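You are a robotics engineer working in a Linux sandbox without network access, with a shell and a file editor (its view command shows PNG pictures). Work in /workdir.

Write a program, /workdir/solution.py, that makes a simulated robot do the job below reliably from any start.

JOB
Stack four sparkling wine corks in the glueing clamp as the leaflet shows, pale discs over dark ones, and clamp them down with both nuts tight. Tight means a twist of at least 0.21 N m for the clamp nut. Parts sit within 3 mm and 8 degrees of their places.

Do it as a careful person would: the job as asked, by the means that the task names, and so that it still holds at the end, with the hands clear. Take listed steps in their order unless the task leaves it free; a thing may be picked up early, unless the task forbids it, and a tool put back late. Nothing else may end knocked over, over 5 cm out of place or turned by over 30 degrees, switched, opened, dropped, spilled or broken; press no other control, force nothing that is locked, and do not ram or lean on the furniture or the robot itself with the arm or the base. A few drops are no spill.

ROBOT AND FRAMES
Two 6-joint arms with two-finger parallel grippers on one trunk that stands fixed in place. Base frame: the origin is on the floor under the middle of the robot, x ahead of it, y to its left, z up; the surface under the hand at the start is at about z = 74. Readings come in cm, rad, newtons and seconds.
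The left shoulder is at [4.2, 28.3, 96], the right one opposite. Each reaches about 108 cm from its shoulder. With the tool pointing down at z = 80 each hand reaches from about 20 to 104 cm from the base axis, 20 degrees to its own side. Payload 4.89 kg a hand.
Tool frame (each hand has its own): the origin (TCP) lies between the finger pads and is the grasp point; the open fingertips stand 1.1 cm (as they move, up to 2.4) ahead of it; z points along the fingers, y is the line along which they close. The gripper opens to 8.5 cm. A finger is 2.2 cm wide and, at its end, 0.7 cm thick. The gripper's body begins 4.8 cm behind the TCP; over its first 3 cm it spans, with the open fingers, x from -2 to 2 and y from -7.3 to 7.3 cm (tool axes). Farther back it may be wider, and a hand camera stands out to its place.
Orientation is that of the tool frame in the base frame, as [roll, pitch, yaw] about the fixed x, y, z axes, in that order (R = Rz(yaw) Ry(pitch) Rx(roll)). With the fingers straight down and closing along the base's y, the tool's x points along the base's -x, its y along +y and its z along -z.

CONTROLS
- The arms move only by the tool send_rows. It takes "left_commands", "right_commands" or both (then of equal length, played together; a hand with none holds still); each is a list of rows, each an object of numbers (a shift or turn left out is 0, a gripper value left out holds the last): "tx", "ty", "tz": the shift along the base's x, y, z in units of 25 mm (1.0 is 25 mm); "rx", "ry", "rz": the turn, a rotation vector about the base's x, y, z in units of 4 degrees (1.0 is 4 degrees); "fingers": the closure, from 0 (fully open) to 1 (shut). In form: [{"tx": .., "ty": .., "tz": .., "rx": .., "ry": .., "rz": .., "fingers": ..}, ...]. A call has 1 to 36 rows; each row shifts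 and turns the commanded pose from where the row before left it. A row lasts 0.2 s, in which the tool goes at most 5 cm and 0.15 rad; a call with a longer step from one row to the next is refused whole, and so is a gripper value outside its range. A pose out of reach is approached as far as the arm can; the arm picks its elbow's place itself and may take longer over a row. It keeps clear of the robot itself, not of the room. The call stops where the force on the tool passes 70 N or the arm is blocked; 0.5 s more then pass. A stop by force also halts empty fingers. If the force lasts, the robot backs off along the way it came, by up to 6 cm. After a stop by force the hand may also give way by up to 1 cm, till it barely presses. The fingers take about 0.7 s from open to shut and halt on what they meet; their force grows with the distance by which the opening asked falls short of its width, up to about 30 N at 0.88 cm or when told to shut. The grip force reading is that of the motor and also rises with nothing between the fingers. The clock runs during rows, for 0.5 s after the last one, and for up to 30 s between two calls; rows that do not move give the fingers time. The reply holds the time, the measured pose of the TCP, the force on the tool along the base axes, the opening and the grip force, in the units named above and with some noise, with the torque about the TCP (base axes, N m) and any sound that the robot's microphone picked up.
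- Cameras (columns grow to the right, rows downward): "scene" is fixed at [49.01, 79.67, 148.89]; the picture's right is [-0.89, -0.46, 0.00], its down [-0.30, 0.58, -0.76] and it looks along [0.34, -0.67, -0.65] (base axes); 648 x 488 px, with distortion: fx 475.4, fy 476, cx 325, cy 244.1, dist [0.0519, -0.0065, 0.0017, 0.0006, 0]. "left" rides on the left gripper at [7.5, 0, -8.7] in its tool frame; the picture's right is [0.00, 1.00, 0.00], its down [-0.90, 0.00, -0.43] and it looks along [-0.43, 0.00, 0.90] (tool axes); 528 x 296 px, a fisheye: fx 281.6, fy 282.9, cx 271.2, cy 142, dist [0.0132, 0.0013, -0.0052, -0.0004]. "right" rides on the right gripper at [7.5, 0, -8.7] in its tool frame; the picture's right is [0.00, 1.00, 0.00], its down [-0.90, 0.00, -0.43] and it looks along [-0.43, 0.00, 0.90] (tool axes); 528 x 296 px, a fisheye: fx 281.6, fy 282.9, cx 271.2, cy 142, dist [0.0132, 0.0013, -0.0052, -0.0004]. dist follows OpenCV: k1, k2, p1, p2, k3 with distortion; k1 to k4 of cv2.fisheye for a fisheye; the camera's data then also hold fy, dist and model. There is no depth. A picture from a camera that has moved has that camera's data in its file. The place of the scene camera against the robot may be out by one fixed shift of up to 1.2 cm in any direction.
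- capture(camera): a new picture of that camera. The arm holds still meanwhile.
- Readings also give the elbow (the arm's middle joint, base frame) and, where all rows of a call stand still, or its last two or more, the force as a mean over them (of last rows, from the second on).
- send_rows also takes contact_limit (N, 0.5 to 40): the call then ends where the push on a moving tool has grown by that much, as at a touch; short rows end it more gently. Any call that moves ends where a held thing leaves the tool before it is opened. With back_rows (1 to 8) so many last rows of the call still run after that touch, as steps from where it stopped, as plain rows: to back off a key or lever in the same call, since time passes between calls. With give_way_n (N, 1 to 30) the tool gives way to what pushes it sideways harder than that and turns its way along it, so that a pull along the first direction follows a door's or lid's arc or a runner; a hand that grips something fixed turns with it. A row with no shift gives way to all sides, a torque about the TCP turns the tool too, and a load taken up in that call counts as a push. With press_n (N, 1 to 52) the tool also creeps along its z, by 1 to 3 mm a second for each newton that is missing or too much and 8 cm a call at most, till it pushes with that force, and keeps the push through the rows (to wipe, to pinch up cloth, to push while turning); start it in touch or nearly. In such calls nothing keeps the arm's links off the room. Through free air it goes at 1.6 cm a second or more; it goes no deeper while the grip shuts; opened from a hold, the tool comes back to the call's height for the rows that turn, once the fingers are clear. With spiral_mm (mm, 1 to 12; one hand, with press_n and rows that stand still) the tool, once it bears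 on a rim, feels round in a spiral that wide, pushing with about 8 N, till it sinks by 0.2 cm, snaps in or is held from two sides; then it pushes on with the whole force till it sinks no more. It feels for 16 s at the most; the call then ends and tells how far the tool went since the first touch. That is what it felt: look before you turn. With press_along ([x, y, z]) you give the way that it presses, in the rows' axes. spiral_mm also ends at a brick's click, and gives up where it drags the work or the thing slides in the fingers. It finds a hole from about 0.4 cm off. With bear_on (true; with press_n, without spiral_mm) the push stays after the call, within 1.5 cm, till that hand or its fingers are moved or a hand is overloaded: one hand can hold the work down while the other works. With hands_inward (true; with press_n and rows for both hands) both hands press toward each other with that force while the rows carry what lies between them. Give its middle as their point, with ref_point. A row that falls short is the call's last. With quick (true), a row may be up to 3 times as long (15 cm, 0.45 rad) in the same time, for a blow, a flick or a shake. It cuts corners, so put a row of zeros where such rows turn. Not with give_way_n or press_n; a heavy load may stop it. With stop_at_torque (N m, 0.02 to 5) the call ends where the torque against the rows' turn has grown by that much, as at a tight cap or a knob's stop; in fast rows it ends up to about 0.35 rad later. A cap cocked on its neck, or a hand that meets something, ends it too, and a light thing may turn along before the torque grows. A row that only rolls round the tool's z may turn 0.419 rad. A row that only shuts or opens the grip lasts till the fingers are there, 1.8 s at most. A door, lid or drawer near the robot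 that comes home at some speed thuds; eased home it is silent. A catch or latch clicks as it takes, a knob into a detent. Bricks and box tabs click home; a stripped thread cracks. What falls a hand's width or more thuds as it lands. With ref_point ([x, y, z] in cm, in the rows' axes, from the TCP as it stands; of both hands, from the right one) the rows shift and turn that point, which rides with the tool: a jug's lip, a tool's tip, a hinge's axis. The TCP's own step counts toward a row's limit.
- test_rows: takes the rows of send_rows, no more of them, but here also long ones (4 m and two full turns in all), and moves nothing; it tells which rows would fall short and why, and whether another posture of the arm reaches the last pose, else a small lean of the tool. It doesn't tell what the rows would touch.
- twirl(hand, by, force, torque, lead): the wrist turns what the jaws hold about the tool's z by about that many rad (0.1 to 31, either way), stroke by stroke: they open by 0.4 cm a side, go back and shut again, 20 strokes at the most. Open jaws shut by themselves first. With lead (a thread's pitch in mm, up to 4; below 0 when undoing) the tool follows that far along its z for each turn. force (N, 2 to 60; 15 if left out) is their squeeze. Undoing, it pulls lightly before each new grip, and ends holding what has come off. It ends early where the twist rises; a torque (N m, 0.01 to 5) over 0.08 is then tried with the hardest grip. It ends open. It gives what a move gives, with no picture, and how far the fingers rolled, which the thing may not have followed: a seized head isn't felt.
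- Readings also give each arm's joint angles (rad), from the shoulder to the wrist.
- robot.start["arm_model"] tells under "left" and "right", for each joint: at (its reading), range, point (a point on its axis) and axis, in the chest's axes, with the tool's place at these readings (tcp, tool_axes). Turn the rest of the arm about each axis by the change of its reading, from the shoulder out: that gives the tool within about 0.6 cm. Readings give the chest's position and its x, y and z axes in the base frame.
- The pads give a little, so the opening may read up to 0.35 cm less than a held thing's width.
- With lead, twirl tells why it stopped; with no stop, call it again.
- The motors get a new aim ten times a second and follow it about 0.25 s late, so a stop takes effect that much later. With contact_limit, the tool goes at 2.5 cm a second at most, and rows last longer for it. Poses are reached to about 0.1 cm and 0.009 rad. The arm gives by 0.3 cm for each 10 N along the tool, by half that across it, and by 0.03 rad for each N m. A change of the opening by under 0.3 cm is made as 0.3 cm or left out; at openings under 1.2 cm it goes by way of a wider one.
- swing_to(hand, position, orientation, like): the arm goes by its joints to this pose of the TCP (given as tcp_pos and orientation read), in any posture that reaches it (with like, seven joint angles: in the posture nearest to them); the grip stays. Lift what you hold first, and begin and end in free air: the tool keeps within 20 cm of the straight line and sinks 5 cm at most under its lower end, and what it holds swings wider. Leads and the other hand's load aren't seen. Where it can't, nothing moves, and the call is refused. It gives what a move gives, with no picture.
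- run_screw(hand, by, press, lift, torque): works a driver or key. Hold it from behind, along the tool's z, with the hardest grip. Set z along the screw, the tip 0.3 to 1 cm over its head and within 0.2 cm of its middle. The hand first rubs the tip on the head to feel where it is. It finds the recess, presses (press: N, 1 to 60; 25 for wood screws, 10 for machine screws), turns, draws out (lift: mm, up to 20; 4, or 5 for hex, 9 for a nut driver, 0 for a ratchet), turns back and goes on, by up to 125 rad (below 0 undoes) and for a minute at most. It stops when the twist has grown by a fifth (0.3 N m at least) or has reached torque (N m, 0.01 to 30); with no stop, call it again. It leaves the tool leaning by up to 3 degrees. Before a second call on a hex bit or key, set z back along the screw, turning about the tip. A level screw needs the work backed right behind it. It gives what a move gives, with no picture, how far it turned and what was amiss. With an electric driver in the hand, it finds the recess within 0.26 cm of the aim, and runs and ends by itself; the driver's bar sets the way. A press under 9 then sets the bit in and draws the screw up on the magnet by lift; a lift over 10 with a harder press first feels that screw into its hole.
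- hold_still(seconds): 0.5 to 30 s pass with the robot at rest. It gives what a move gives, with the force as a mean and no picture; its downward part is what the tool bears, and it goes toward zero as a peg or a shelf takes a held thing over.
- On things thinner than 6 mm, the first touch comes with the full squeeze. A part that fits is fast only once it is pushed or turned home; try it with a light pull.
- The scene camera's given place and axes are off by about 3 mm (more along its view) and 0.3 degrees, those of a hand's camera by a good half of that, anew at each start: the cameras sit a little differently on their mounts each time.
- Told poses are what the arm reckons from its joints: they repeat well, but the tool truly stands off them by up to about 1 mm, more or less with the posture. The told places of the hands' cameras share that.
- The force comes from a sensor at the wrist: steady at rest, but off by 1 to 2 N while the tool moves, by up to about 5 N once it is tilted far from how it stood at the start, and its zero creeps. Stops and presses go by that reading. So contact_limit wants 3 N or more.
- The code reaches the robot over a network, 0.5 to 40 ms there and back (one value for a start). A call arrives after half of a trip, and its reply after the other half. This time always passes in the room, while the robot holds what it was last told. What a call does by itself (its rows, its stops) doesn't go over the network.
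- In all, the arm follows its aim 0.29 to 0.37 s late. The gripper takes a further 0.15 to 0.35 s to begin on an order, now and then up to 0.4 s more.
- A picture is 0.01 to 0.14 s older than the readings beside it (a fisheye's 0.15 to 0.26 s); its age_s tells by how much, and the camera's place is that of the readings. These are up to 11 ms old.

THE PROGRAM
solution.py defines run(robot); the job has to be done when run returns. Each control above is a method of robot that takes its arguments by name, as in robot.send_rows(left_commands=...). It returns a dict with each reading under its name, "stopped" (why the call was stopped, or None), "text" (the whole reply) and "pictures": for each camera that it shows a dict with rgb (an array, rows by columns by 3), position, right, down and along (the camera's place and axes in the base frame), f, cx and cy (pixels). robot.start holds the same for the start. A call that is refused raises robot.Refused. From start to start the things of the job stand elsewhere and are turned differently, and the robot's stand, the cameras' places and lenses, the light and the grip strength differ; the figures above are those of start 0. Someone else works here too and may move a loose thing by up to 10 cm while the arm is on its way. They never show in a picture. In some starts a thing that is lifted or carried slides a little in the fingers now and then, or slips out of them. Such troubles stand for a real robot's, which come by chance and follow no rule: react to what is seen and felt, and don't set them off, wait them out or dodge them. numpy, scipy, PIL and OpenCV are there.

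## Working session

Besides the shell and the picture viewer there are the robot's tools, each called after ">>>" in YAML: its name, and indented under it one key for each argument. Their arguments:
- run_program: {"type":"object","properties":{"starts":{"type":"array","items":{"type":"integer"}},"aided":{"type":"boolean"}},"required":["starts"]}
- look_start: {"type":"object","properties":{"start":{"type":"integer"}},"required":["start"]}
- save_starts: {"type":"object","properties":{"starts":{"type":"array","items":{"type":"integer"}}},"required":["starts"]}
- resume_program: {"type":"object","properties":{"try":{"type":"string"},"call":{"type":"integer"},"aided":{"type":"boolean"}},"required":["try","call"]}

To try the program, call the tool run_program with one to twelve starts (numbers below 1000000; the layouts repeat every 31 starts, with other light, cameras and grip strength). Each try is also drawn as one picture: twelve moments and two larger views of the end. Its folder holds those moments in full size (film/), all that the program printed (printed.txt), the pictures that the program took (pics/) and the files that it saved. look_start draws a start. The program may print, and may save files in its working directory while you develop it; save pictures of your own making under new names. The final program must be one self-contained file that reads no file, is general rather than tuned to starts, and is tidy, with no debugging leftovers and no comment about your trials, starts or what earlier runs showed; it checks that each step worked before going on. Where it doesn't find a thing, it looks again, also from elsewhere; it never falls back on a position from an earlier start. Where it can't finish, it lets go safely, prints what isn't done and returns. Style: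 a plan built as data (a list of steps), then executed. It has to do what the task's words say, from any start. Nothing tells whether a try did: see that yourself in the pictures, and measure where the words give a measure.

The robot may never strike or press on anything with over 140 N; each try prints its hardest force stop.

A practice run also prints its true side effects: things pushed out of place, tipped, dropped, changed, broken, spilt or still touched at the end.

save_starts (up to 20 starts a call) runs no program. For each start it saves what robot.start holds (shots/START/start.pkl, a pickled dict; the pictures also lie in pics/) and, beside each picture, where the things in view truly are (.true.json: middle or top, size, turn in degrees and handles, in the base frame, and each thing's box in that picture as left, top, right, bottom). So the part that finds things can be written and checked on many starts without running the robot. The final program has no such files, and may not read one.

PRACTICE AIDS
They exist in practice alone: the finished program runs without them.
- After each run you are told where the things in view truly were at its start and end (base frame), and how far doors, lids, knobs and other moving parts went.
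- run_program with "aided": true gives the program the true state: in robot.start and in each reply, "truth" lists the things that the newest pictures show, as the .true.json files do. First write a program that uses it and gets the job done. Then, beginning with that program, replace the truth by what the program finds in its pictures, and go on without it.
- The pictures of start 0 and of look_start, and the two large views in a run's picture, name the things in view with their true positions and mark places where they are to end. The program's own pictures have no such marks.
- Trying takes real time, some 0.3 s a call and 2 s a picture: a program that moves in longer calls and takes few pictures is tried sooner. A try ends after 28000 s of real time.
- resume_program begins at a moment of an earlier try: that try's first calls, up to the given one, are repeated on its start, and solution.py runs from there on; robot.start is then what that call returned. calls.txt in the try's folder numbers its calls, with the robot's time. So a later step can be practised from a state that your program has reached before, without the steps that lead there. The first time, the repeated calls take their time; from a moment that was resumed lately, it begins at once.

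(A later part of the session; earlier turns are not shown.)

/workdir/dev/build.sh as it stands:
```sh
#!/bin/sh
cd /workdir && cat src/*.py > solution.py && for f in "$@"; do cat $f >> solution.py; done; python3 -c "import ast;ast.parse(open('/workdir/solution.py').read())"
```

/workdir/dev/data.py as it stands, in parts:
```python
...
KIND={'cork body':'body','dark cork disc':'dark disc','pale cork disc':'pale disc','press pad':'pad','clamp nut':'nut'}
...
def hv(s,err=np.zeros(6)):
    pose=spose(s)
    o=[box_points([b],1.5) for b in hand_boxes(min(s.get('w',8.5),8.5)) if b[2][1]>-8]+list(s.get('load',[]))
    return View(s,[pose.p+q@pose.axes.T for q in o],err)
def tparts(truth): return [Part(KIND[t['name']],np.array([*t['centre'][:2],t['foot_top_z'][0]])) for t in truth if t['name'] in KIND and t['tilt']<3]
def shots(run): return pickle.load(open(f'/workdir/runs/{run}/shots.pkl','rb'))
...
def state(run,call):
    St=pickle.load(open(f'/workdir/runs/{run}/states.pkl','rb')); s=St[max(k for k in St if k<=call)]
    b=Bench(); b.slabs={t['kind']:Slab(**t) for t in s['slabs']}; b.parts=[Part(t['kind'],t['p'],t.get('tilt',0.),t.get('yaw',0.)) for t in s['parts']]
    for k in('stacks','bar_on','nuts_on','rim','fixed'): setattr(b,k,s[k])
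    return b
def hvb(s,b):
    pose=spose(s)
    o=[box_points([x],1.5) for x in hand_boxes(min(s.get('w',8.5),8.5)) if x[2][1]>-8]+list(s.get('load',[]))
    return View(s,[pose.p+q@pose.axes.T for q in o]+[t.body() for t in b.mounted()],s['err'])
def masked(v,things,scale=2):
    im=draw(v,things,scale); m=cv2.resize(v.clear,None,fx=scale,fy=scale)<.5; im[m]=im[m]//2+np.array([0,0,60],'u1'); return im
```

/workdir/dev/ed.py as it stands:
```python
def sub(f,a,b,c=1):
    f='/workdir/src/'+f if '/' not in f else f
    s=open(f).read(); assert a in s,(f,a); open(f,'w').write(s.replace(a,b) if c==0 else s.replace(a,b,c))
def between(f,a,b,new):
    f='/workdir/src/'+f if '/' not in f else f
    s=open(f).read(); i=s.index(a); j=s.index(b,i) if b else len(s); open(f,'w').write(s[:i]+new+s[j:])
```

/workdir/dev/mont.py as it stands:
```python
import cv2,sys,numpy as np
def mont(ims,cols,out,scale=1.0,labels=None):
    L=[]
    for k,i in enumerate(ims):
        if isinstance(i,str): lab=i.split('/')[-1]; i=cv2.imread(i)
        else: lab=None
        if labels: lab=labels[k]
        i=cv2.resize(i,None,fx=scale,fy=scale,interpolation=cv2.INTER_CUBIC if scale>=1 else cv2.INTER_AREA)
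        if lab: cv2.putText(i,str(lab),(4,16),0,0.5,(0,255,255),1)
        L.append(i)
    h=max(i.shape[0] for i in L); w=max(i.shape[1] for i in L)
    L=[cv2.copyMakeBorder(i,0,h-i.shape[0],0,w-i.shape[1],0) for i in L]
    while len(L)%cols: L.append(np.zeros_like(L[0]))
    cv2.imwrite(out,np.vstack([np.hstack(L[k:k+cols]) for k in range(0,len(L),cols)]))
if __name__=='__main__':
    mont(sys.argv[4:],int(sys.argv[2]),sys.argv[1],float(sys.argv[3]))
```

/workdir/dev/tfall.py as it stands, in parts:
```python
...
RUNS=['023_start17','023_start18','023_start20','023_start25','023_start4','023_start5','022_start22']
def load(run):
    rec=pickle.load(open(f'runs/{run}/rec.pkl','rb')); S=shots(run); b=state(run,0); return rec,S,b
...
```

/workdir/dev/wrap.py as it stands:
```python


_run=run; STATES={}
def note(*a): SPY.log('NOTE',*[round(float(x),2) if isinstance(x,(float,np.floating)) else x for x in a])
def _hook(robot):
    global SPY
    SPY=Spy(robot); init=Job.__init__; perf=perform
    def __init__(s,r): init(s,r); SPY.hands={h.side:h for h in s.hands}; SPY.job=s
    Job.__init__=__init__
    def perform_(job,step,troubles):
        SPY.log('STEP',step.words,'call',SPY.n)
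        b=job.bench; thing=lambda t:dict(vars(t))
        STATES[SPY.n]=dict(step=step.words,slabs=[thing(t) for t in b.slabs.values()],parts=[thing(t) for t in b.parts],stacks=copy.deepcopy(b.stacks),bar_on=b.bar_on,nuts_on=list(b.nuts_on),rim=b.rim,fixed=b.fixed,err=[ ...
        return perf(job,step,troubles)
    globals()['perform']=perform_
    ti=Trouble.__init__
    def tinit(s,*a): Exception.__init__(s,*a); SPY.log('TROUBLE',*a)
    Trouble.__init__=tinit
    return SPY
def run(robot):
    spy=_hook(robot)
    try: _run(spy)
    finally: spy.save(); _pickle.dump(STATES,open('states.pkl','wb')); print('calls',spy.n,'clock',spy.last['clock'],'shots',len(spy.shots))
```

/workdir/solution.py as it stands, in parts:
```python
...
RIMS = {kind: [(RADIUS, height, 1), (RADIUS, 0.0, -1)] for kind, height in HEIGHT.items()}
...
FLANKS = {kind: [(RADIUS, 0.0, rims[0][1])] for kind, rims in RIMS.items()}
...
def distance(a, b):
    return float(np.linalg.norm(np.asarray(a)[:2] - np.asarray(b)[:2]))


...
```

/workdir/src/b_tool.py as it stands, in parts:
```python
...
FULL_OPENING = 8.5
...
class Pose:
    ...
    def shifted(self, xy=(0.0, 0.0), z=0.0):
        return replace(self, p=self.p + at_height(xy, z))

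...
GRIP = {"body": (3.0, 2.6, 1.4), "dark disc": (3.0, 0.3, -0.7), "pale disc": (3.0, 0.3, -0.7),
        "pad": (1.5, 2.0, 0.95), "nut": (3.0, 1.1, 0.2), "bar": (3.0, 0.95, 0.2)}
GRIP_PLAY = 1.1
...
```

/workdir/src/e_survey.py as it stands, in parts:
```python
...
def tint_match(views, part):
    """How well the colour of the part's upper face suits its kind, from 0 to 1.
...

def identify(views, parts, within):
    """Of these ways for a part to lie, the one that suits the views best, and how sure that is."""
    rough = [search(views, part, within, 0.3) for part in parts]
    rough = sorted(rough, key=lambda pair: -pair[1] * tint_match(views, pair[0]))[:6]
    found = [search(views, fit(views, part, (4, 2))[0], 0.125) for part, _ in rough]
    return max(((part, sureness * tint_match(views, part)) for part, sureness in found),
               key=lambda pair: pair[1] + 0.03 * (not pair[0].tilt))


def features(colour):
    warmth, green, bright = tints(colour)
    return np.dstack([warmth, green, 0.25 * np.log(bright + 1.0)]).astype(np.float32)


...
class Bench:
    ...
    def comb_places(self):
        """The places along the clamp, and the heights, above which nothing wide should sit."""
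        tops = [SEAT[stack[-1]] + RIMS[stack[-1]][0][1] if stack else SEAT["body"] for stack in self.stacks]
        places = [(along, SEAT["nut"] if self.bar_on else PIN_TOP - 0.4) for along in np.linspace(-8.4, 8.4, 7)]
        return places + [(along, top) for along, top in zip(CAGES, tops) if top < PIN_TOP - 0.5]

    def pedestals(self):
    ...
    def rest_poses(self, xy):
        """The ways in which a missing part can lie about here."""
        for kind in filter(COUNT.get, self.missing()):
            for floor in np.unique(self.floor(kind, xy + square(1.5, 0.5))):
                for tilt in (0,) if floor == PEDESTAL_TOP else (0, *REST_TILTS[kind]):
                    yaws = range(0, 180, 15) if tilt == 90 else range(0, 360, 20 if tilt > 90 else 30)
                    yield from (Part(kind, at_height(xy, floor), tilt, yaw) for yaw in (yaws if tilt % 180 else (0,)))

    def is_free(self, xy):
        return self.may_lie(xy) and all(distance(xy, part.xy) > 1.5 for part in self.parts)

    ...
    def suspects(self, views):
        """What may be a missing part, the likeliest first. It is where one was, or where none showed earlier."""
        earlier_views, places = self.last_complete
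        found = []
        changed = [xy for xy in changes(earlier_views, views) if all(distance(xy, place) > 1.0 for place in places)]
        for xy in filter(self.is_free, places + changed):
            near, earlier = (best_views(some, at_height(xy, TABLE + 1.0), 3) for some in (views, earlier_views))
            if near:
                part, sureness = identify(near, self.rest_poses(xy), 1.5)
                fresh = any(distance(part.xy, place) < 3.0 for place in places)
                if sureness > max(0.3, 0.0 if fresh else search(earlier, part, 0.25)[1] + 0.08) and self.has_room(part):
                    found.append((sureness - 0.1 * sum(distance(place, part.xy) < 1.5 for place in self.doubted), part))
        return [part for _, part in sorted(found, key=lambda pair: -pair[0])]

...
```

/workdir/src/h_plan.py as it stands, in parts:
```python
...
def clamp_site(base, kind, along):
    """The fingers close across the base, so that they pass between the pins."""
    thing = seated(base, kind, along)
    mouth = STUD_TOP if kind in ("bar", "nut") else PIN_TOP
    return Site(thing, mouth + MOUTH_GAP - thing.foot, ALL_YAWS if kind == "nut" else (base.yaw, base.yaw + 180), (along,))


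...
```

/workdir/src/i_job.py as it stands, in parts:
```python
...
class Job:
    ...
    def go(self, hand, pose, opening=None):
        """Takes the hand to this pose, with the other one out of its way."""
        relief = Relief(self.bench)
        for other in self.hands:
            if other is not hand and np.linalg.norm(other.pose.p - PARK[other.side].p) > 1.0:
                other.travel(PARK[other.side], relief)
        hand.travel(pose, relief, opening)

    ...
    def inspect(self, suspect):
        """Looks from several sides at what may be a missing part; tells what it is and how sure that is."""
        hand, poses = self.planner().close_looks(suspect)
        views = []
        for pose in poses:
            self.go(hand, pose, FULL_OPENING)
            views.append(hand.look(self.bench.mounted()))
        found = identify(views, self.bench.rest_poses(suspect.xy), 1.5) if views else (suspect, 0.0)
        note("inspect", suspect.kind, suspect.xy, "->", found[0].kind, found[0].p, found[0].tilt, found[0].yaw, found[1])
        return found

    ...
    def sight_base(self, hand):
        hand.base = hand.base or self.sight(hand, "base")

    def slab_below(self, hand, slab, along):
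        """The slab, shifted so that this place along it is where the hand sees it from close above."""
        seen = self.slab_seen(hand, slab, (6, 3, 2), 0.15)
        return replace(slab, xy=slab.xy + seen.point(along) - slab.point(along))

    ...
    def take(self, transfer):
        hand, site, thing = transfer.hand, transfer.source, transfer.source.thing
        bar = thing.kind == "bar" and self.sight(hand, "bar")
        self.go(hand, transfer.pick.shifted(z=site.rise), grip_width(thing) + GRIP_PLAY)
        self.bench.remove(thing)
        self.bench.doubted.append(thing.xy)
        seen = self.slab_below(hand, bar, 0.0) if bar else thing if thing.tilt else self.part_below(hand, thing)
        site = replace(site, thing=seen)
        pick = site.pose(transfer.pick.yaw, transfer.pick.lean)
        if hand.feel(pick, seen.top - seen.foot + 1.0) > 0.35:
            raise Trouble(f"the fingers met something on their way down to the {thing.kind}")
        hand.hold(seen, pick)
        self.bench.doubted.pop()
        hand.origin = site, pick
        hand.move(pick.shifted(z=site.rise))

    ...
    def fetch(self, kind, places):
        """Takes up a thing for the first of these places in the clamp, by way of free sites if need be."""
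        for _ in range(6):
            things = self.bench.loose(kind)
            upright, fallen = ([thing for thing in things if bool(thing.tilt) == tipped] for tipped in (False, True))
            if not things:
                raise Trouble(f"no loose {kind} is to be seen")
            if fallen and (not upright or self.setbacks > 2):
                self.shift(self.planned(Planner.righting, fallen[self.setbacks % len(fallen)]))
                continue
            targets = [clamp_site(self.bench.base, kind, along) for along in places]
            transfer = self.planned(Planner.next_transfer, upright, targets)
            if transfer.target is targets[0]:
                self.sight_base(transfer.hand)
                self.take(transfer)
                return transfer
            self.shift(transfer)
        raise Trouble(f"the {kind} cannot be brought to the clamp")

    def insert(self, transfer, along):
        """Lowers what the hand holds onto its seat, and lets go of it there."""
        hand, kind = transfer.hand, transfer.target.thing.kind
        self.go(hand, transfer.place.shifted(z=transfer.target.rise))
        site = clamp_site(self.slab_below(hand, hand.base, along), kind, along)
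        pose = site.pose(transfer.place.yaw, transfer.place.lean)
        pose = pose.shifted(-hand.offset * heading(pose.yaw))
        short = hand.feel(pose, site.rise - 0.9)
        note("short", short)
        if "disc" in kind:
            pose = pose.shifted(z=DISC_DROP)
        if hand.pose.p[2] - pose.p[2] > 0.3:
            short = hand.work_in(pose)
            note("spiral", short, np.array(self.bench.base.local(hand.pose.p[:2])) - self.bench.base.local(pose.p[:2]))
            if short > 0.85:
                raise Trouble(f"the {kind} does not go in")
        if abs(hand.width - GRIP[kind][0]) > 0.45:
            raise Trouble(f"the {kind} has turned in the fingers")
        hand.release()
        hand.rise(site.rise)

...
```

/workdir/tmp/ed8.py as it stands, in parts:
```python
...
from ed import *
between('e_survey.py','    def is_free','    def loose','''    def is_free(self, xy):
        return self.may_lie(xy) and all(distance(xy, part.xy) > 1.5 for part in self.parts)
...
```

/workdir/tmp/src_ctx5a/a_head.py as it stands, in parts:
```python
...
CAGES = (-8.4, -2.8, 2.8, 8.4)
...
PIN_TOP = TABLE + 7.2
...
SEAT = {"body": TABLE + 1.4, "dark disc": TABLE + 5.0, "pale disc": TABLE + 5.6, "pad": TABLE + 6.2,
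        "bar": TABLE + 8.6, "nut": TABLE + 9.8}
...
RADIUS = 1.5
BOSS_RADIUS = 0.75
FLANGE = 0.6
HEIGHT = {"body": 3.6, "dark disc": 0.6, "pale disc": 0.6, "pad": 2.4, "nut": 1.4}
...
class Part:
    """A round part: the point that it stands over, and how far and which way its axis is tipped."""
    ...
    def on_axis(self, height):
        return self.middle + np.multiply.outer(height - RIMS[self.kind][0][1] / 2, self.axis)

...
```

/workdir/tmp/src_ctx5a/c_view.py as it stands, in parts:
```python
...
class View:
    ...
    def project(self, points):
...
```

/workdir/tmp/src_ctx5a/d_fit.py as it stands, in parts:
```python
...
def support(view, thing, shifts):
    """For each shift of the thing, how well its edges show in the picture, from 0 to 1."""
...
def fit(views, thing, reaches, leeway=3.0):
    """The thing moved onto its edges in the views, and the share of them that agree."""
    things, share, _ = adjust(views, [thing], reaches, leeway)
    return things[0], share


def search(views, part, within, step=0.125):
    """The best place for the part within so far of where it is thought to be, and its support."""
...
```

View /workdir/tmp/m.png

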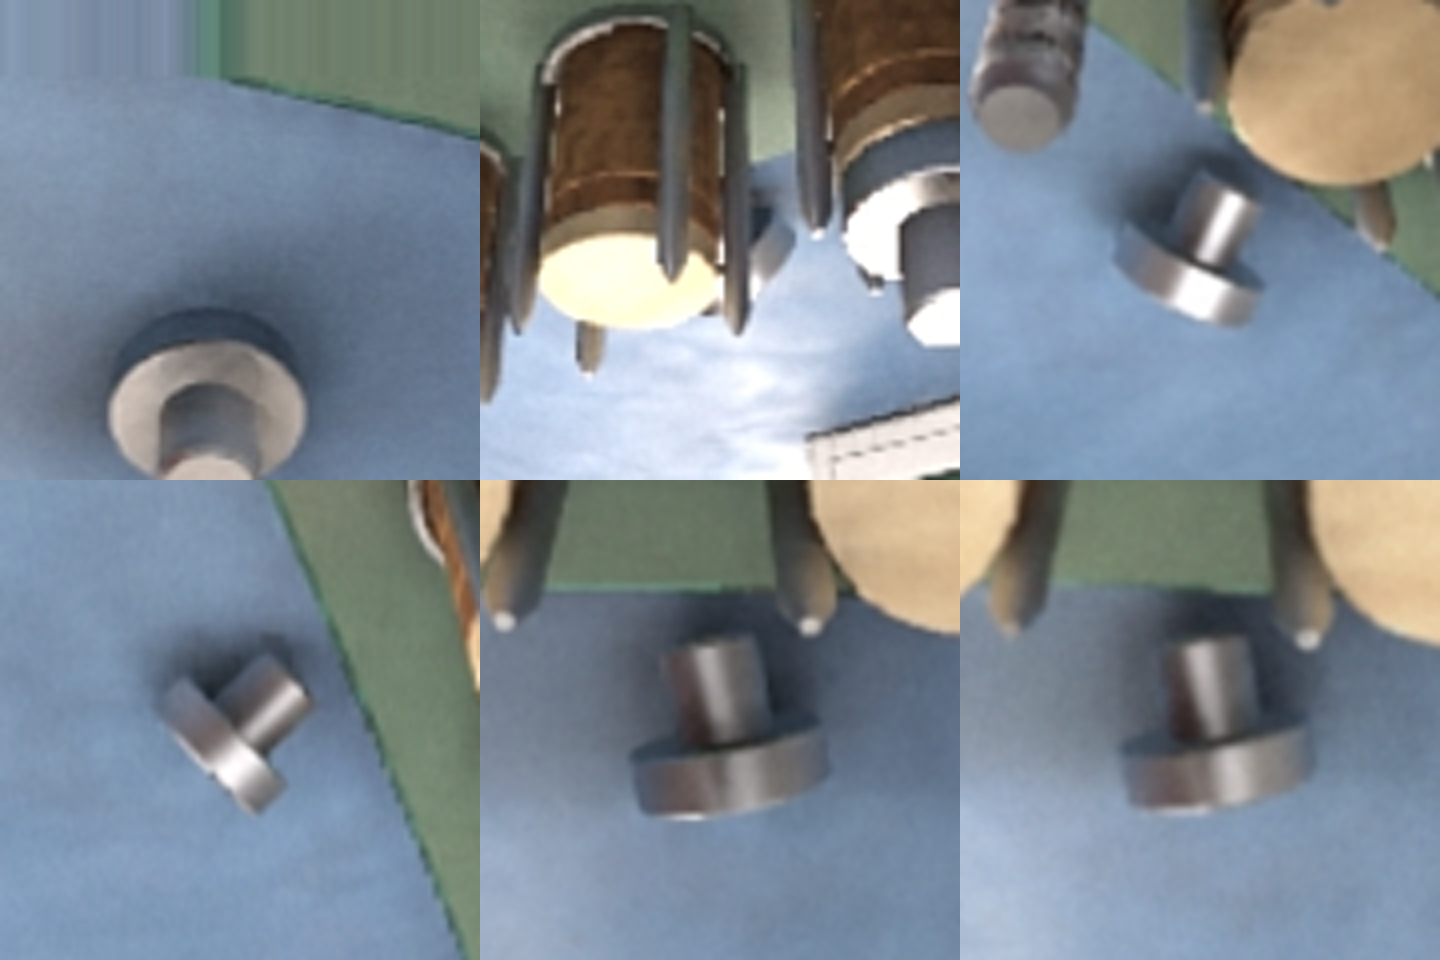

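```bash
cd /workdir && cat > tmp/t1.py <<'E'
import sys; sys.path.insert(0,'dev')
from data import *
S=shots('024_start17'); b=state('024_start17',239)
V=[hvb(S[i],b) for i in (67,68,69,74)]
res=[]
for yaw in range(0,360,10):
    p,sc=search(V[1:3],Part('pad',np.array([94,-1.6,74.]),118,yaw),1.5)
    res.append((sc,p))
res.sort(key=lambda r:-r[0])
for sc,p in res[:5]: print(round(sc,2),p.p,p.yaw,tint_match(V[:3],p),[round(float(support(v,p,np.zeros((1,2)))[0]),2) for v in V])
p=fit(V[1:3],res[0][1],(4,2))[0]; print(p.p,p.yaw,p.middle,[round(float(support(v,p,np.zeros((1,2)))[0]),2) for v in V])
ims=[]
for v in V:
    im=masked(v,[p],4); c=(v.project(p.middle)+.5)*4
    ims.append(cv2.getRectSubPix(im,(400,400),tuple(map(float,c))))
cv2.imwrite('tmp/m.png',np.hstack(ims))
E
python3 tmp/t1.py
```

```text
0.44 [93.25 -1.35 74.  ] 290 1.0 [0.06, 0.4, 0.41, 0.24]
0.44 [93.25 -1.6  74.  ] 300 1.0 [0.02, 0.4, 0.41, 0.29]
0.43 [94.62 -1.48 74.  ] 190 1.0 [0.18, 0.35, 0.42, 0.35]
0.4 [94.75 -1.98 74.  ] 180 1.0 [0.08, 0.42, 0.39, 0.26]
0.39 [93.5  -2.98 74.  ] 80 1.0 [0.04, 0.4, 0.39, 0.19]
[93.21 -1.47 74.  ] 292.66543002474464 [93.21 -1.47 75.65] [0.02, 0.41, 0.45, 0.25]
```

View /workdir/tmp/m.png

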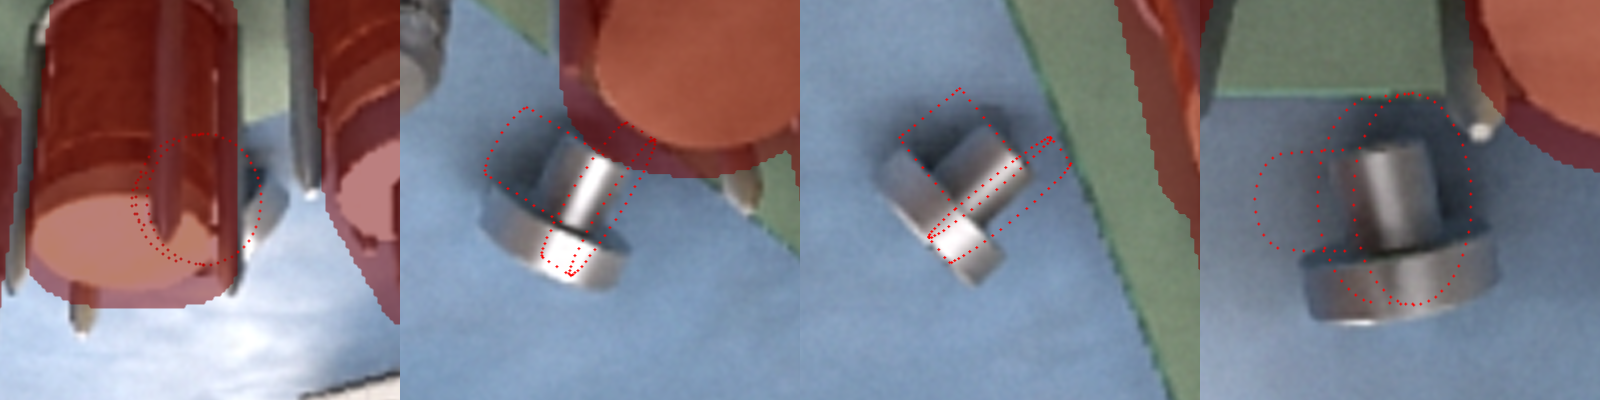

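```bash
cd /workdir && cat > tmp/t2.py <<'E'
import sys; sys.path.insert(0,'dev')
from data import *
import solution as so
def setpad(fl,br,h=2.4):
    so.RIMS['pad']=[(1.5,fl,1),(1.5,0.,-1),(br,h,1)]; so.FLANKS['pad']=[(1.5,0,fl),(br,fl,h)]
S=shots('024_start17'); b=state('024_start17',239)
V=[hvb(S[i],b) for i in (68,69,74,83,84,101)]
ups=[]
for r in ('024_start17','024_start20','024_start29','024_start8','024_start18'):
    for s in shots(r):
        if s['name'].startswith('look<part_below') and s['truth']:
            t=[p for p in tparts(s['truth']) if p.kind=='pad' and distance(p.xy,s['tcp'])<4 and p.foot<74.2]
            if t: ups.append((hv(s,s['err']),t[0]))
print(len(ups))
for fl in (.6,.7,.8,.9,1.0):
  for br in (.7,.75,.8):
    setpad(fl,br)
    best=max((search(V,Part('pad',np.array([94.4,-1.6,74.]),118,yaw),.75) for yaw in range(170,211,5)),key=lambda r:r[1])
    u=[search([v],Part('pad',p.p),.5,.06)[1] for v,p in ups]
    print(fl,br,round(best[1],3),best[0].yaw,best[0].p,'up',round(np.mean(u),3),round(min(u),3))
E
python3 tmp/t2.py
```

```text
18
0.6 0.7 0.394 190 [94.65 -1.35 74.  ] up 0.722 0.541
0.6 0.75 0.381 190 [94.65 -1.35 74.  ] up 0.7 0.508
0.6 0.8 0.373 180 [94.65 -2.1  74.  ] up 0.674 0.466
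0.7 0.7 0.434 190 [94.53 -1.35 74.  ] up 0.736 0.58
0.7 0.75 0.427 190 [94.53 -1.48 74.  ] up 0.713 0.535
0.7 0.8 0.421 190 [94.4  -1.48 74.  ] up 0.682 0.505
0.8 0.7 0.498 190 [94.53 -1.35 74.  ] up 0.745 0.584
0.8 0.75 0.491 190 [94.53 -1.48 74.  ] up 0.725 0.564
0.8 0.8 0.479 190 [94.53 -1.48 74.  ] up 0.694 0.538
0.9 0.7 0.526 190 [94.53 -1.35 74.  ] up 0.749 0.591
0.9 0.75 0.511 190 [94.53 -1.35 74.  ] up 0.727 0.583
0.9 0.8 0.49 190 [94.53 -1.48 74.  ] up 0.7 0.562
1.0 0.7 0.479 195 [94.53 -1.35 74.  ] up 0.742 0.558
1.0 0.75 0.479 190 [94.53 -1.35 74.  ] up 0.718 0.551
1.0 0.8 0.46 190 [94.53 -1.35 74.  ] up 0.699 0.543
```

```bash
cd /workdir && grep -h "grip<hold<take" runs/024_start{17,18,20,8}/log.txt | sed 's/.* w//' | tr '\n' ' '; cat >> tmp/t2.py <<'E'
E
sed -i 's/for fl in (.6,.7,.8,.9,1.0):/for fl in (.8,.85,.9,.95):/; s/for br in (.7,.75,.8):/for br in (.6,.65,.7):/; s/range(170,211,5)/range(184,197,3)/; s/,yaw),.75)/,yaw),.5,.06)/' tmp/t2.py; python3 tmp/t2.py
```

```text
3.07 3.04 3.07 3.07 3.07 3.04 3.04 3.07 3.07 3.04 3.04 3.04 3.04 1.52 1.52 1.52 3.08 3.08 3.08 3.08 3.05 3.05 3.08 3.08 3.05 3.05 3.05 3.08 3.08 1.51 1.51 1.51 1.51 3.0 3.0 3.0 3.0 3.05 3.05 3.08 3.08 3.08 3.08 3.04 3.08 3.04 3.08 3.04 3.04 3.08 3.08 3.08 3.08 1.51 1.51 1.48 1.51 1.51 3.0 3.04 3.04 3.0 3.07 3.07 3.07 3.04 3.07 3.07 3.07 3.07 3.04 3.07 3.07 3.07 3.07 3.07 3.07 3.07 1.52 1.52 1.47 1.52 3.04 1.52 3.01 3.04 3.04 18
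0.8 0.6 0.506 190 [94.58 -1.42 74.  ] up 0.765 0.601
0.8 0.65 0.508 190 [94.58 -1.36 74.  ] up 0.761 0.585
0.8 0.7 0.516 190 [94.52 -1.36 74.  ] up 0.745 0.584
0.85 0.6 0.521 190 [94.58 -1.42 74.  ] up 0.769 0.601
0.85 0.65 0.521 190 [94.52 -1.36 74.  ] up 0.764 0.593
0.85 0.7 0.532 190 [94.52 -1.36 74.  ] up 0.749 0.59
0.9 0.6 0.532 193 [94.58 -1.42 74.  ] up 0.77 0.603
0.9 0.65 0.53 193 [94.52 -1.36 74.  ] up 0.765 0.594
0.9 0.7 0.538 190 [94.58 -1.36 74.  ] up 0.749 0.591
0.95 0.6 0.53 193 [94.58 -1.42 74.  ] up 0.768 0.6
0.95 0.65 0.527 193 [94.52 -1.36 74.  ] up 0.763 0.593
0.95 0.7 0.533 193 [94.52 -1.36 74.  ] up 0.747 0.588
```

```bash
cd /workdir; for r in 024_start18 024_start29 024_start20 024_start23 024_start8; do echo $r; awk '/STEP lay the bar/{f=1} /STEP set a nut/{f=0} f' runs/$r/log.txt | grep -B1 "NOTE slab base 2" | grep -A1 "insert" | cut -c1-150; done
```

```text
024_start18
  #430 shot 121 left look<slab_seen<slab_below<insert
NOTE slab base 2 0.1 [85.72  9.91] 56.23 [-0.08  0.05]
--
  #477 shot 134 left look<slab_seen<slab_below<insert
NOTE slab base 2 0.2 [85.72  9.88] 56.26 [-0.09  0.06]
--
  #573 shot 154 left look<slab_seen<slab_below<insert
NOTE slab base 2 0.8 [85.65  9.93] 56.38 [-0.12  0.07]
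024_start29
  #368 shot 94 left look<slab_seen<slab_below<insert
NOTE slab base 2 0.15 [78.74 21.7 ] 168.69 [-0.04 -0.22]
--
  #415 shot 107 left look<slab_seen<slab_below<insert
NOTE slab base 2 1.0 [78.82 22.02] 168.49 [0.02 0.1 ]
024_start20
  #333 shot 84 left look<slab_seen<slab_below<insert
NOTE slab base 2 1.0 [83.27  8.24] 89.66 [-0.14  0.  ]
024_start23
  #422 shot 109 left look<slab_seen<slab_below<insert
NOTE slab base 2 0.8 [78.01 20.41] 148.39 [0.07 0.13]
024_start8
  #664 shot 170 left look<slab_seen<slab_below<insert
NOTE slab base 2 1.0 [82.29 11.15] 90.5 [-0.2 -0. ]
```

```bash
cd /workdir && cat > tmp/t3.py <<'E'
import sys; sys.path.insert(0,'dev')
from data import *
ims=[]
for r,i in (('024_start18',121),('024_start18',154),('024_start29',94),('024_start29',107),('024_start20',84),('024_start23',109)):
    s=shots(r)[i]; b=state(r,s['n']); v=hvb(s,b); ims.append(masked(v,[b.base],1.5))
mont(ims,2,'tmp/m.png')
E
python3 tmp/t3.py
```

```text
(no output)
```

View /workdir/tmp/m.png

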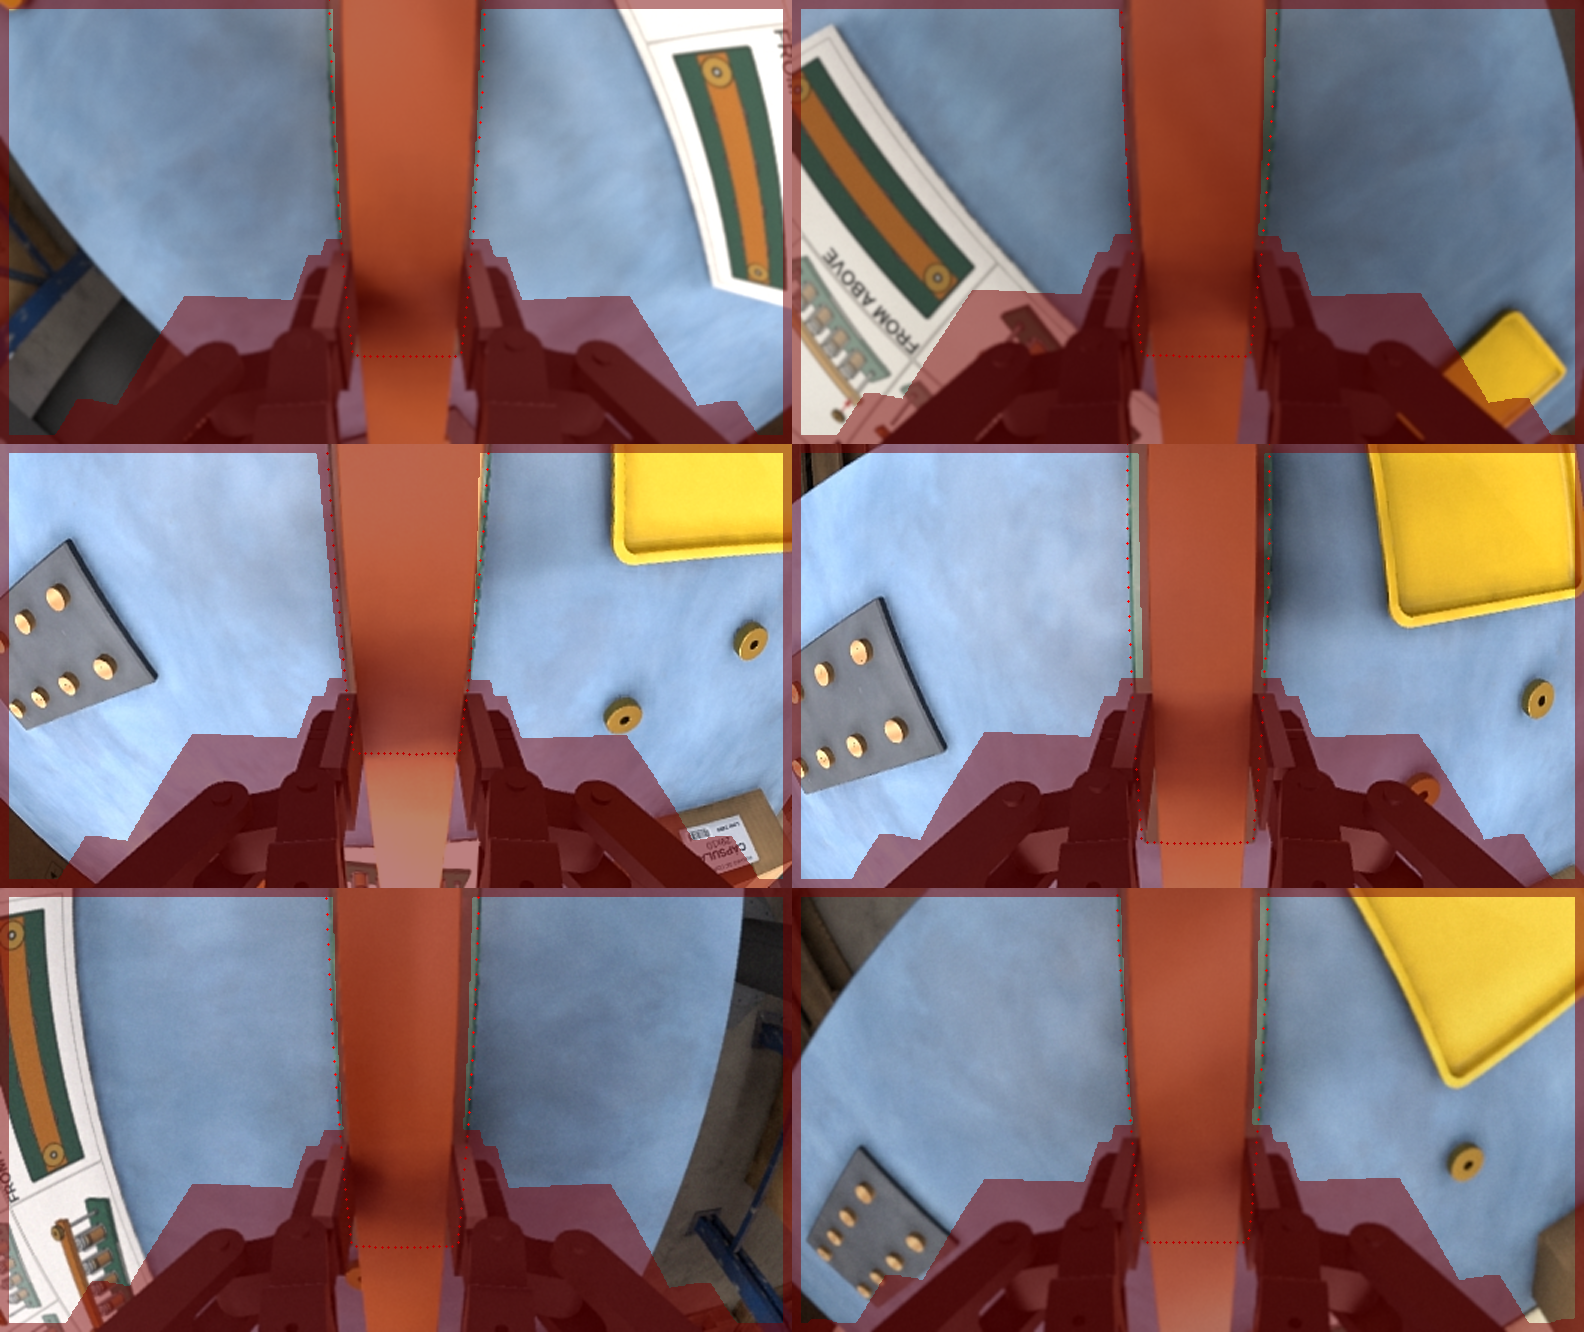

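```bash
cd /workdir && cp -r src tmp/src_ctx6a && cat dev/ed.py && cat > tmp/p1.py <<'E'
import sys; sys.path.insert(0,'dev')
from ed import *
sub('a_head','BOSS_RADIUS = 0.75\nFLANGE = 0.6','BOSS_RADIUS = 0.7\nFLANGE = 0.9')
sub('b_tool','"pad": (1.5, 2.0, 0.95)','"pad": (1.45, 2.0, 1.0)')
between('e_survey','def identify(','def features(','')
sub('e_survey','''        places = [(along, SEAT["nut"] if self.bar_on else PIN_TOP - 0.4) for along in np.linspace(-8.4, 8.4, 7)]
        return places + [(along, top) for along, top in zip(CAGES, tops) if top < PIN_TOP - 0.5]
''','''        over = SEAT["nut"] if self.bar_on else max(PIN_TOP - 0.4, *tops)
        return ([(along, over) for along in np.linspace(CAGES[0], CAGES[-1], 7)]
                + [(along, top) for along, top in zip(CAGES, tops) if top < PIN_TOP - 0.5])
''')
sub('e_survey','''    def is_free(self, xy):''','''    def doubts(self, part):
        """How often the hand has come in vain for a part that was thought to lie so."""
        return sum(distance(other.xy, part.xy) < 1.5 and other.tilt == part.tilt for other in self.doubted)

    def identify(self, views, xy):
        """The missing part, lying about here, that suits the views best, and how sure that is."""
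        def merit(pair):
            return pair[1] * tint_match(views, pair[0]) + 0.03 * (not pair[0].tilt) - 0.08 * self.doubts(pair[0])

        rough = sorted((search(views, part, 1.5, 0.3) for part in self.rest_poses(xy)), key=merit)[-8:]
        part, sureness = max((search(views, fit(views, part, (4, 2))[0], 0.125) for part, _ in rough), key=merit)
        return part, sureness * tint_match(views, part)

    def is_free(self, xy):''')
sub('e_survey','identify(near, self.rest_poses(xy), 1.5)','self.identify(near, xy)')
sub('e_survey','''found.append((sureness - 0.1 * sum(distance(place, part.xy) < 1.5 for place in self.doubted), part))''','''found.append((sureness - 0.1 * self.doubts(part), part))''')
sub('i_job','identify(views, self.bench.rest_poses(suspect.xy), 1.5)','self.bench.identify(views, suspect.xy)')
sub('i_job','self.bench.doubted.append(thing.xy)','self.bench.doubted.append(thing)')
sub('i_job','''                self.sight_base(transfer.hand)
                self.take(transfer)
''','''                self.sight_base(transfer.hand)
                if kind == "bar":
                    # In the hand it hides the base, so the close look has to come first.
                    transfer.hand.base = self.hover(transfer, 0.0)
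                self.take(transfer)
''')
sub('i_job','''        self.go(hand, transfer.place.shifted(z=transfer.target.rise))
        site = clamp_site(self.slab_below(hand, hand.base, along), kind, along)
''','''        site = clamp_site(self.hover(transfer, along), kind, along)
''')
sub('i_job','''    def insert(self, transfer, along):''','''    def hover(self, transfer, along):
        """Takes the hand over its place in the clamp; gives the base as it is seen from there."""
        hand = transfer.hand
        self.go(hand, transfer.place.shifted(z=transfer.target.rise), None if hand.held else FULL_OPENING)
        return hand.base if isinstance(hand.held, Slab) else self.slab_below(hand, hand.base, along)

    def insert(self, transfer, along):''')
E
python3 tmp/p1.py && sh dev/build.sh dev/spy.py dev/wrap.py && cat dev/tfall.py | head -60
```

```text
def sub(f,a,b,c=1):
    f='/workdir/src/'+f if '/' not in f else f
    s=open(f).read(); assert a in s,(f,a); open(f,'w').write(s.replace(a,b) if c==0 else s.replace(a,b,c))
def between(f,a,b,new):
    f='/workdir/src/'+f if '/' not in f else f
    s=open(f).read(); i=s.index(a); j=s.index(b,i) if b else len(s); open(f,'w').write(s[:i]+new+s[j:])Traceback (most recent call last):
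  File "/workdir/tmp/p1.py", line 3, in <module>
    sub('a_head','BOSS_RADIUS = 0.75\nFLANGE = 0.6','BOSS_RADIUS = 0.7\nFLANGE = 0.9')
    ~~~^^^^^^^^^^^^^^^^^^^^^^^^^^^^^^^^^^^^^^^^^^^^^^^^^^^^^^^^^^^^^^^^^^^^^^^^^^^^^^^
  File "/workdir/dev/ed.py", line 3, in sub
    s=open(f).read(); assert a in s,(f,a); open(f,'w').write(s.replace(a,b) if c==0 else s.replace(a,b,c))
      ~~~~^^^
FileNotFoundError: [Errno 2] No such file or directory: '/workdir/src/a_head'
```

```bash
cd /workdir && sed -i "s|f='/workdir/src/'+f if '/' not in f else f|f='/workdir/src/'+f.removesuffix('.py')+'.py' if '/' not in f else f|" dev/ed.py && python3 tmp/p1.py && sh dev/build.sh dev/spy.py dev/wrap.py && cat dev/tfall.py dev/thunt.py | head -80
```

```text
import sys; sys.path.insert(0,'dev')
from data import *
RUNS=['023_start17','023_start18','023_start20','023_start25','023_start4','023_start5','022_start22']
def load(run):
    rec=pickle.load(open(f'runs/{run}/rec.pkl','rb')); S=shots(run); b=state(run,0); return rec,S,b
if __name__=='__main__':
  ims=[]
  for run in sys.argv[1:] or RUNS:
    rec,S,b=load(run); far=[hvb(s,b) for s in S[rec['first']:rec['first']+7]]
    for t,i,j in rec['close']:
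        kind=KIND[t['name']]; c=np.array(t['centre']); near=[hvb(s,b) for s in S[i:j]]
        fl=float(b.floor(kind,c[None,:2])[0]); 
        if fl==PEDESTAL_TOP: fl=75.
        pt=at_height(c[:2],fl); out=f"{run[9:]:2} {kind:9} t{t['tilt']:<3} n{len(near)} "
        for vs in (best_views(far,pt,3),near):
            if not vs: out+='| none '; continue
            t0=time.time(); up=search(vs,Part(kind,pt),1.5); p,s=identify(vs,rest_poses(kind,pt),1.25)
            out+=f"| up {up[1]:.2f} best t{p.tilt:<3} y{p.yaw%360:3.0f} {s:.2f} tint {tint_match(vs,p):.1f} d{distance(p.on_axis(HEIGHT[kind]/2),c):.2f} {time.time()-t0:.1f}s "
        print(out,flush=True)
        if near and t['tilt']%180:
            v=near[len(near)//2]; q=(v.project(c)*2).astype(int); im=np.pad(draw(v,[p]),((80,80),(80,80),(0,0))); ims.append(im[q[1]:q[1]+160,q[0]:q[0]+160])
  mont(ims,7,'tmp/p.png',1.0)
import sys; sys.path.insert(0,'dev')
from tfall import *
import solution
for run in sys.argv[1:] or RUNS:
    rec,S,b=load(run); far=[hvb(s,b) for s in S[rec['first']:rec['first']+7]]; ref=[hvb(s,b) for s in S[:7]]
    b0=Bench(); b0.survey(ref); b.last_complete=b0.last_complete
    b.survey(far); ch=[xy for xy in changes(ref,far) if b.is_free(xy)]; print(run,len(b0.parts),len(b.parts),'changes',len(ch))
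    T=[x for x in rec['close'] if all(distance(x[0]['centre'],p.xy)>1 for p in b.parts)]
    for kind in COUNT:
        b.missing=lambda:[kind]
        t0=time.time(); sus=b.suspects(far); out=f'  {kind[:4]} {time.time()-t0:.0f}s: '; hit=set(); shown=[]
        for p in sus:
            m=[x for x in T if distance(x[0]['centre'],p.xy)<2.2]
            if any(distance(p.xy,q)<1.5 for q in shown) or len(shown)>3 or (m and KIND[m[0][0]['name']]!=kind and all(KIND[x[0]['name']]!=kind for x in m)): continue
            shown.append(p.xy); s=identify(best_views(far,p.p,3),[p],0.3)[1]; m=[x for x in m if KIND[x[0]['name']]==kind]
            if m:
                t,i,j=min(m,key=lambda x:distance(x[0]['centre'],p.xy)); hit.add(i); q,s2=identify([hvb(x,b) for x in S[i:j]],b.rest_poses(p.xy),1.5)
                out+=f"[T{t['tilt']} {s:.2f} >t{q.tilt} {s2:.2f}] "
            else: out+=f"x{s:.2f}({p.xy[0]:.0f},{p.xy[1]:.0f},t{p.tilt}) "
        miss=[x[0]['centre'] for x in T if x[1] not in hit and KIND[x[0]['name']]==kind]
        print(out,'MISSED '+str(miss) if miss else '',flush=True)
```

```bash
cd /workdir && cat > dev/tpad.py <<'E'
import sys; sys.path.insert(0,'dev')
from tfall import *
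from multiprocessing import Pool
def cases():
    for run in RUNS:
        rec,S,b=load(run)
        for t,i,j in rec['close']:
            if j>i: yield run,t,list(range(i,j)),0
    for run in sorted(glob.glob('runs/02[4-9]_*')):
        run=run[5:]
        try: S=shots(run)
        except Exception: continue
        idx=[i for i,s in enumerate(S) if s['name'].startswith('look<inspect')]
        groups=[]
        for i in idx:
            if groups and groups[-1][-1]==i-1 and len(groups[-1])<3: groups[-1].append(i)
            else: groups.append([i])
        for g in groups:
            s=S[g[0]]; 
            aim=lambda s:s['position']+np.array(s['along'])*(s['position'][2]-75.3)/-s['along'][2]
            T=[t for i in g for t in S[i]['truth'] or [] if t['name'] in KIND and distance(t['centre'],aim(s))<2.5 and t['centre'][2]<78]
            if T: yield run,T[0],g,s['n']
def one(c):
    run,t,g,n=c; kind=KIND[t['name']]
    if len(sys.argv)>1 and kind!=sys.argv[1]: return None
    S=shots(run); b=state(run,n); V=[hvb(S[i],b) for i in g]; b.missing=lambda:[kind]
    xy=np.array(t['centre'][:2])+[.4,-.3]
    p,s=b.identify(V,xy); up=max(search(V,q,1.5)[1] for q in b.rest_poses(xy) if not q.tilt)
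    return f"{run:12} {kind:9} true t{t['tilt']:<3} n{len(V)} -> t{p.tilt:<3} y{p.yaw%360:3.0f} {s:.2f} (up {up:.2f}) d{distance(p.on_axis(HEIGHT[kind]/2),t['centre']):.2f}"
if __name__=='__main__':
    with Pool(8) as P:
        for r in P.imap(one,list(cases())):
            if r: print(r,flush=True)
E
nproc; time python3 dev/tpad.py pad
```

```text
2
023_start17  pad       true t118 n3 -> t118 y 79 0.45 (up 0.31) d0.12
023_start17  pad       true t0   n3 -> t0   y352 0.75 (up 0.75) d0.15
023_start18  pad       true t0   n3 -> t0   y360 0.61 (up 0.62) d0.10
023_start18  pad       true t25  n3 -> t22  y168 0.60 (up 0.39) d0.11
023_start20  pad       true t0   n2 -> t0   y  4 0.58 (up 0.57) d0.05
023_start20  pad       true t0   n3 -> t0   y352 0.69 (up 0.67) d0.08
023_start25  pad       true t118 n3 -> t118 y 16 0.58 (up 0.36) d0.04
023_start4   pad       true t118 n3 -> t118 y338 0.60 (up 0.40) d0.08
023_start5   pad       true t0   n3 -> t0   y359 0.68 (up 0.65) d0.11
023_start5   pad       true t118 n3 -> t118 y 70 0.45 (up 0.31) d0.05
022_start22  pad       true t0   n3 -> t0   y324 0.64 (up 0.63) d0.17
024_start17  pad       true t118 n3 -> t118 y192 0.51 (up 0.41) d0.19
024_start17  pad       true t118 n3 -> t118 y191 0.48 (up 0.38) d0.18
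024_start17  pad       true t118 n3 -> t118 y192 0.49 (up 0.37) d0.16
024_start17  pad       true t118 n3 -> t118 y192 0.50 (up 0.38) d0.18
024_start17  pad       true t118 n3 -> t118 y194 0.51 (up 0.39) d0.23
024_start17  pad       true t118 n3 -> t118 y194 0.48 (up 0.36) d0.25
024_start17  pad       true t118 n3 -> t118 y192 0.52 (up 0.38) d0.18
024_start20  pad       true t0   n3 -> t0   y359 0.79 (up 0.77) d0.08
024_start23  pad       true t118 n3 -> t118 y328 0.42 (up 0.31) d0.03
024_start29  pad       true t0   n3 -> t0   y335 0.73 (up 0.72) d0.10
024_start8   pad       true t118 n2 -> t118 y 79 0.52 (up 0.37) d0.05
024_start8   pad       true t118 n2 -> t118 y 78 0.48 (up 0.36) d0.01
024_start8   pad       true t0   n3 -> t0   y348 0.76 (up 0.74) d0.15
real	0m8.669s
user	0m14.544s
sys	0m1.535s
```

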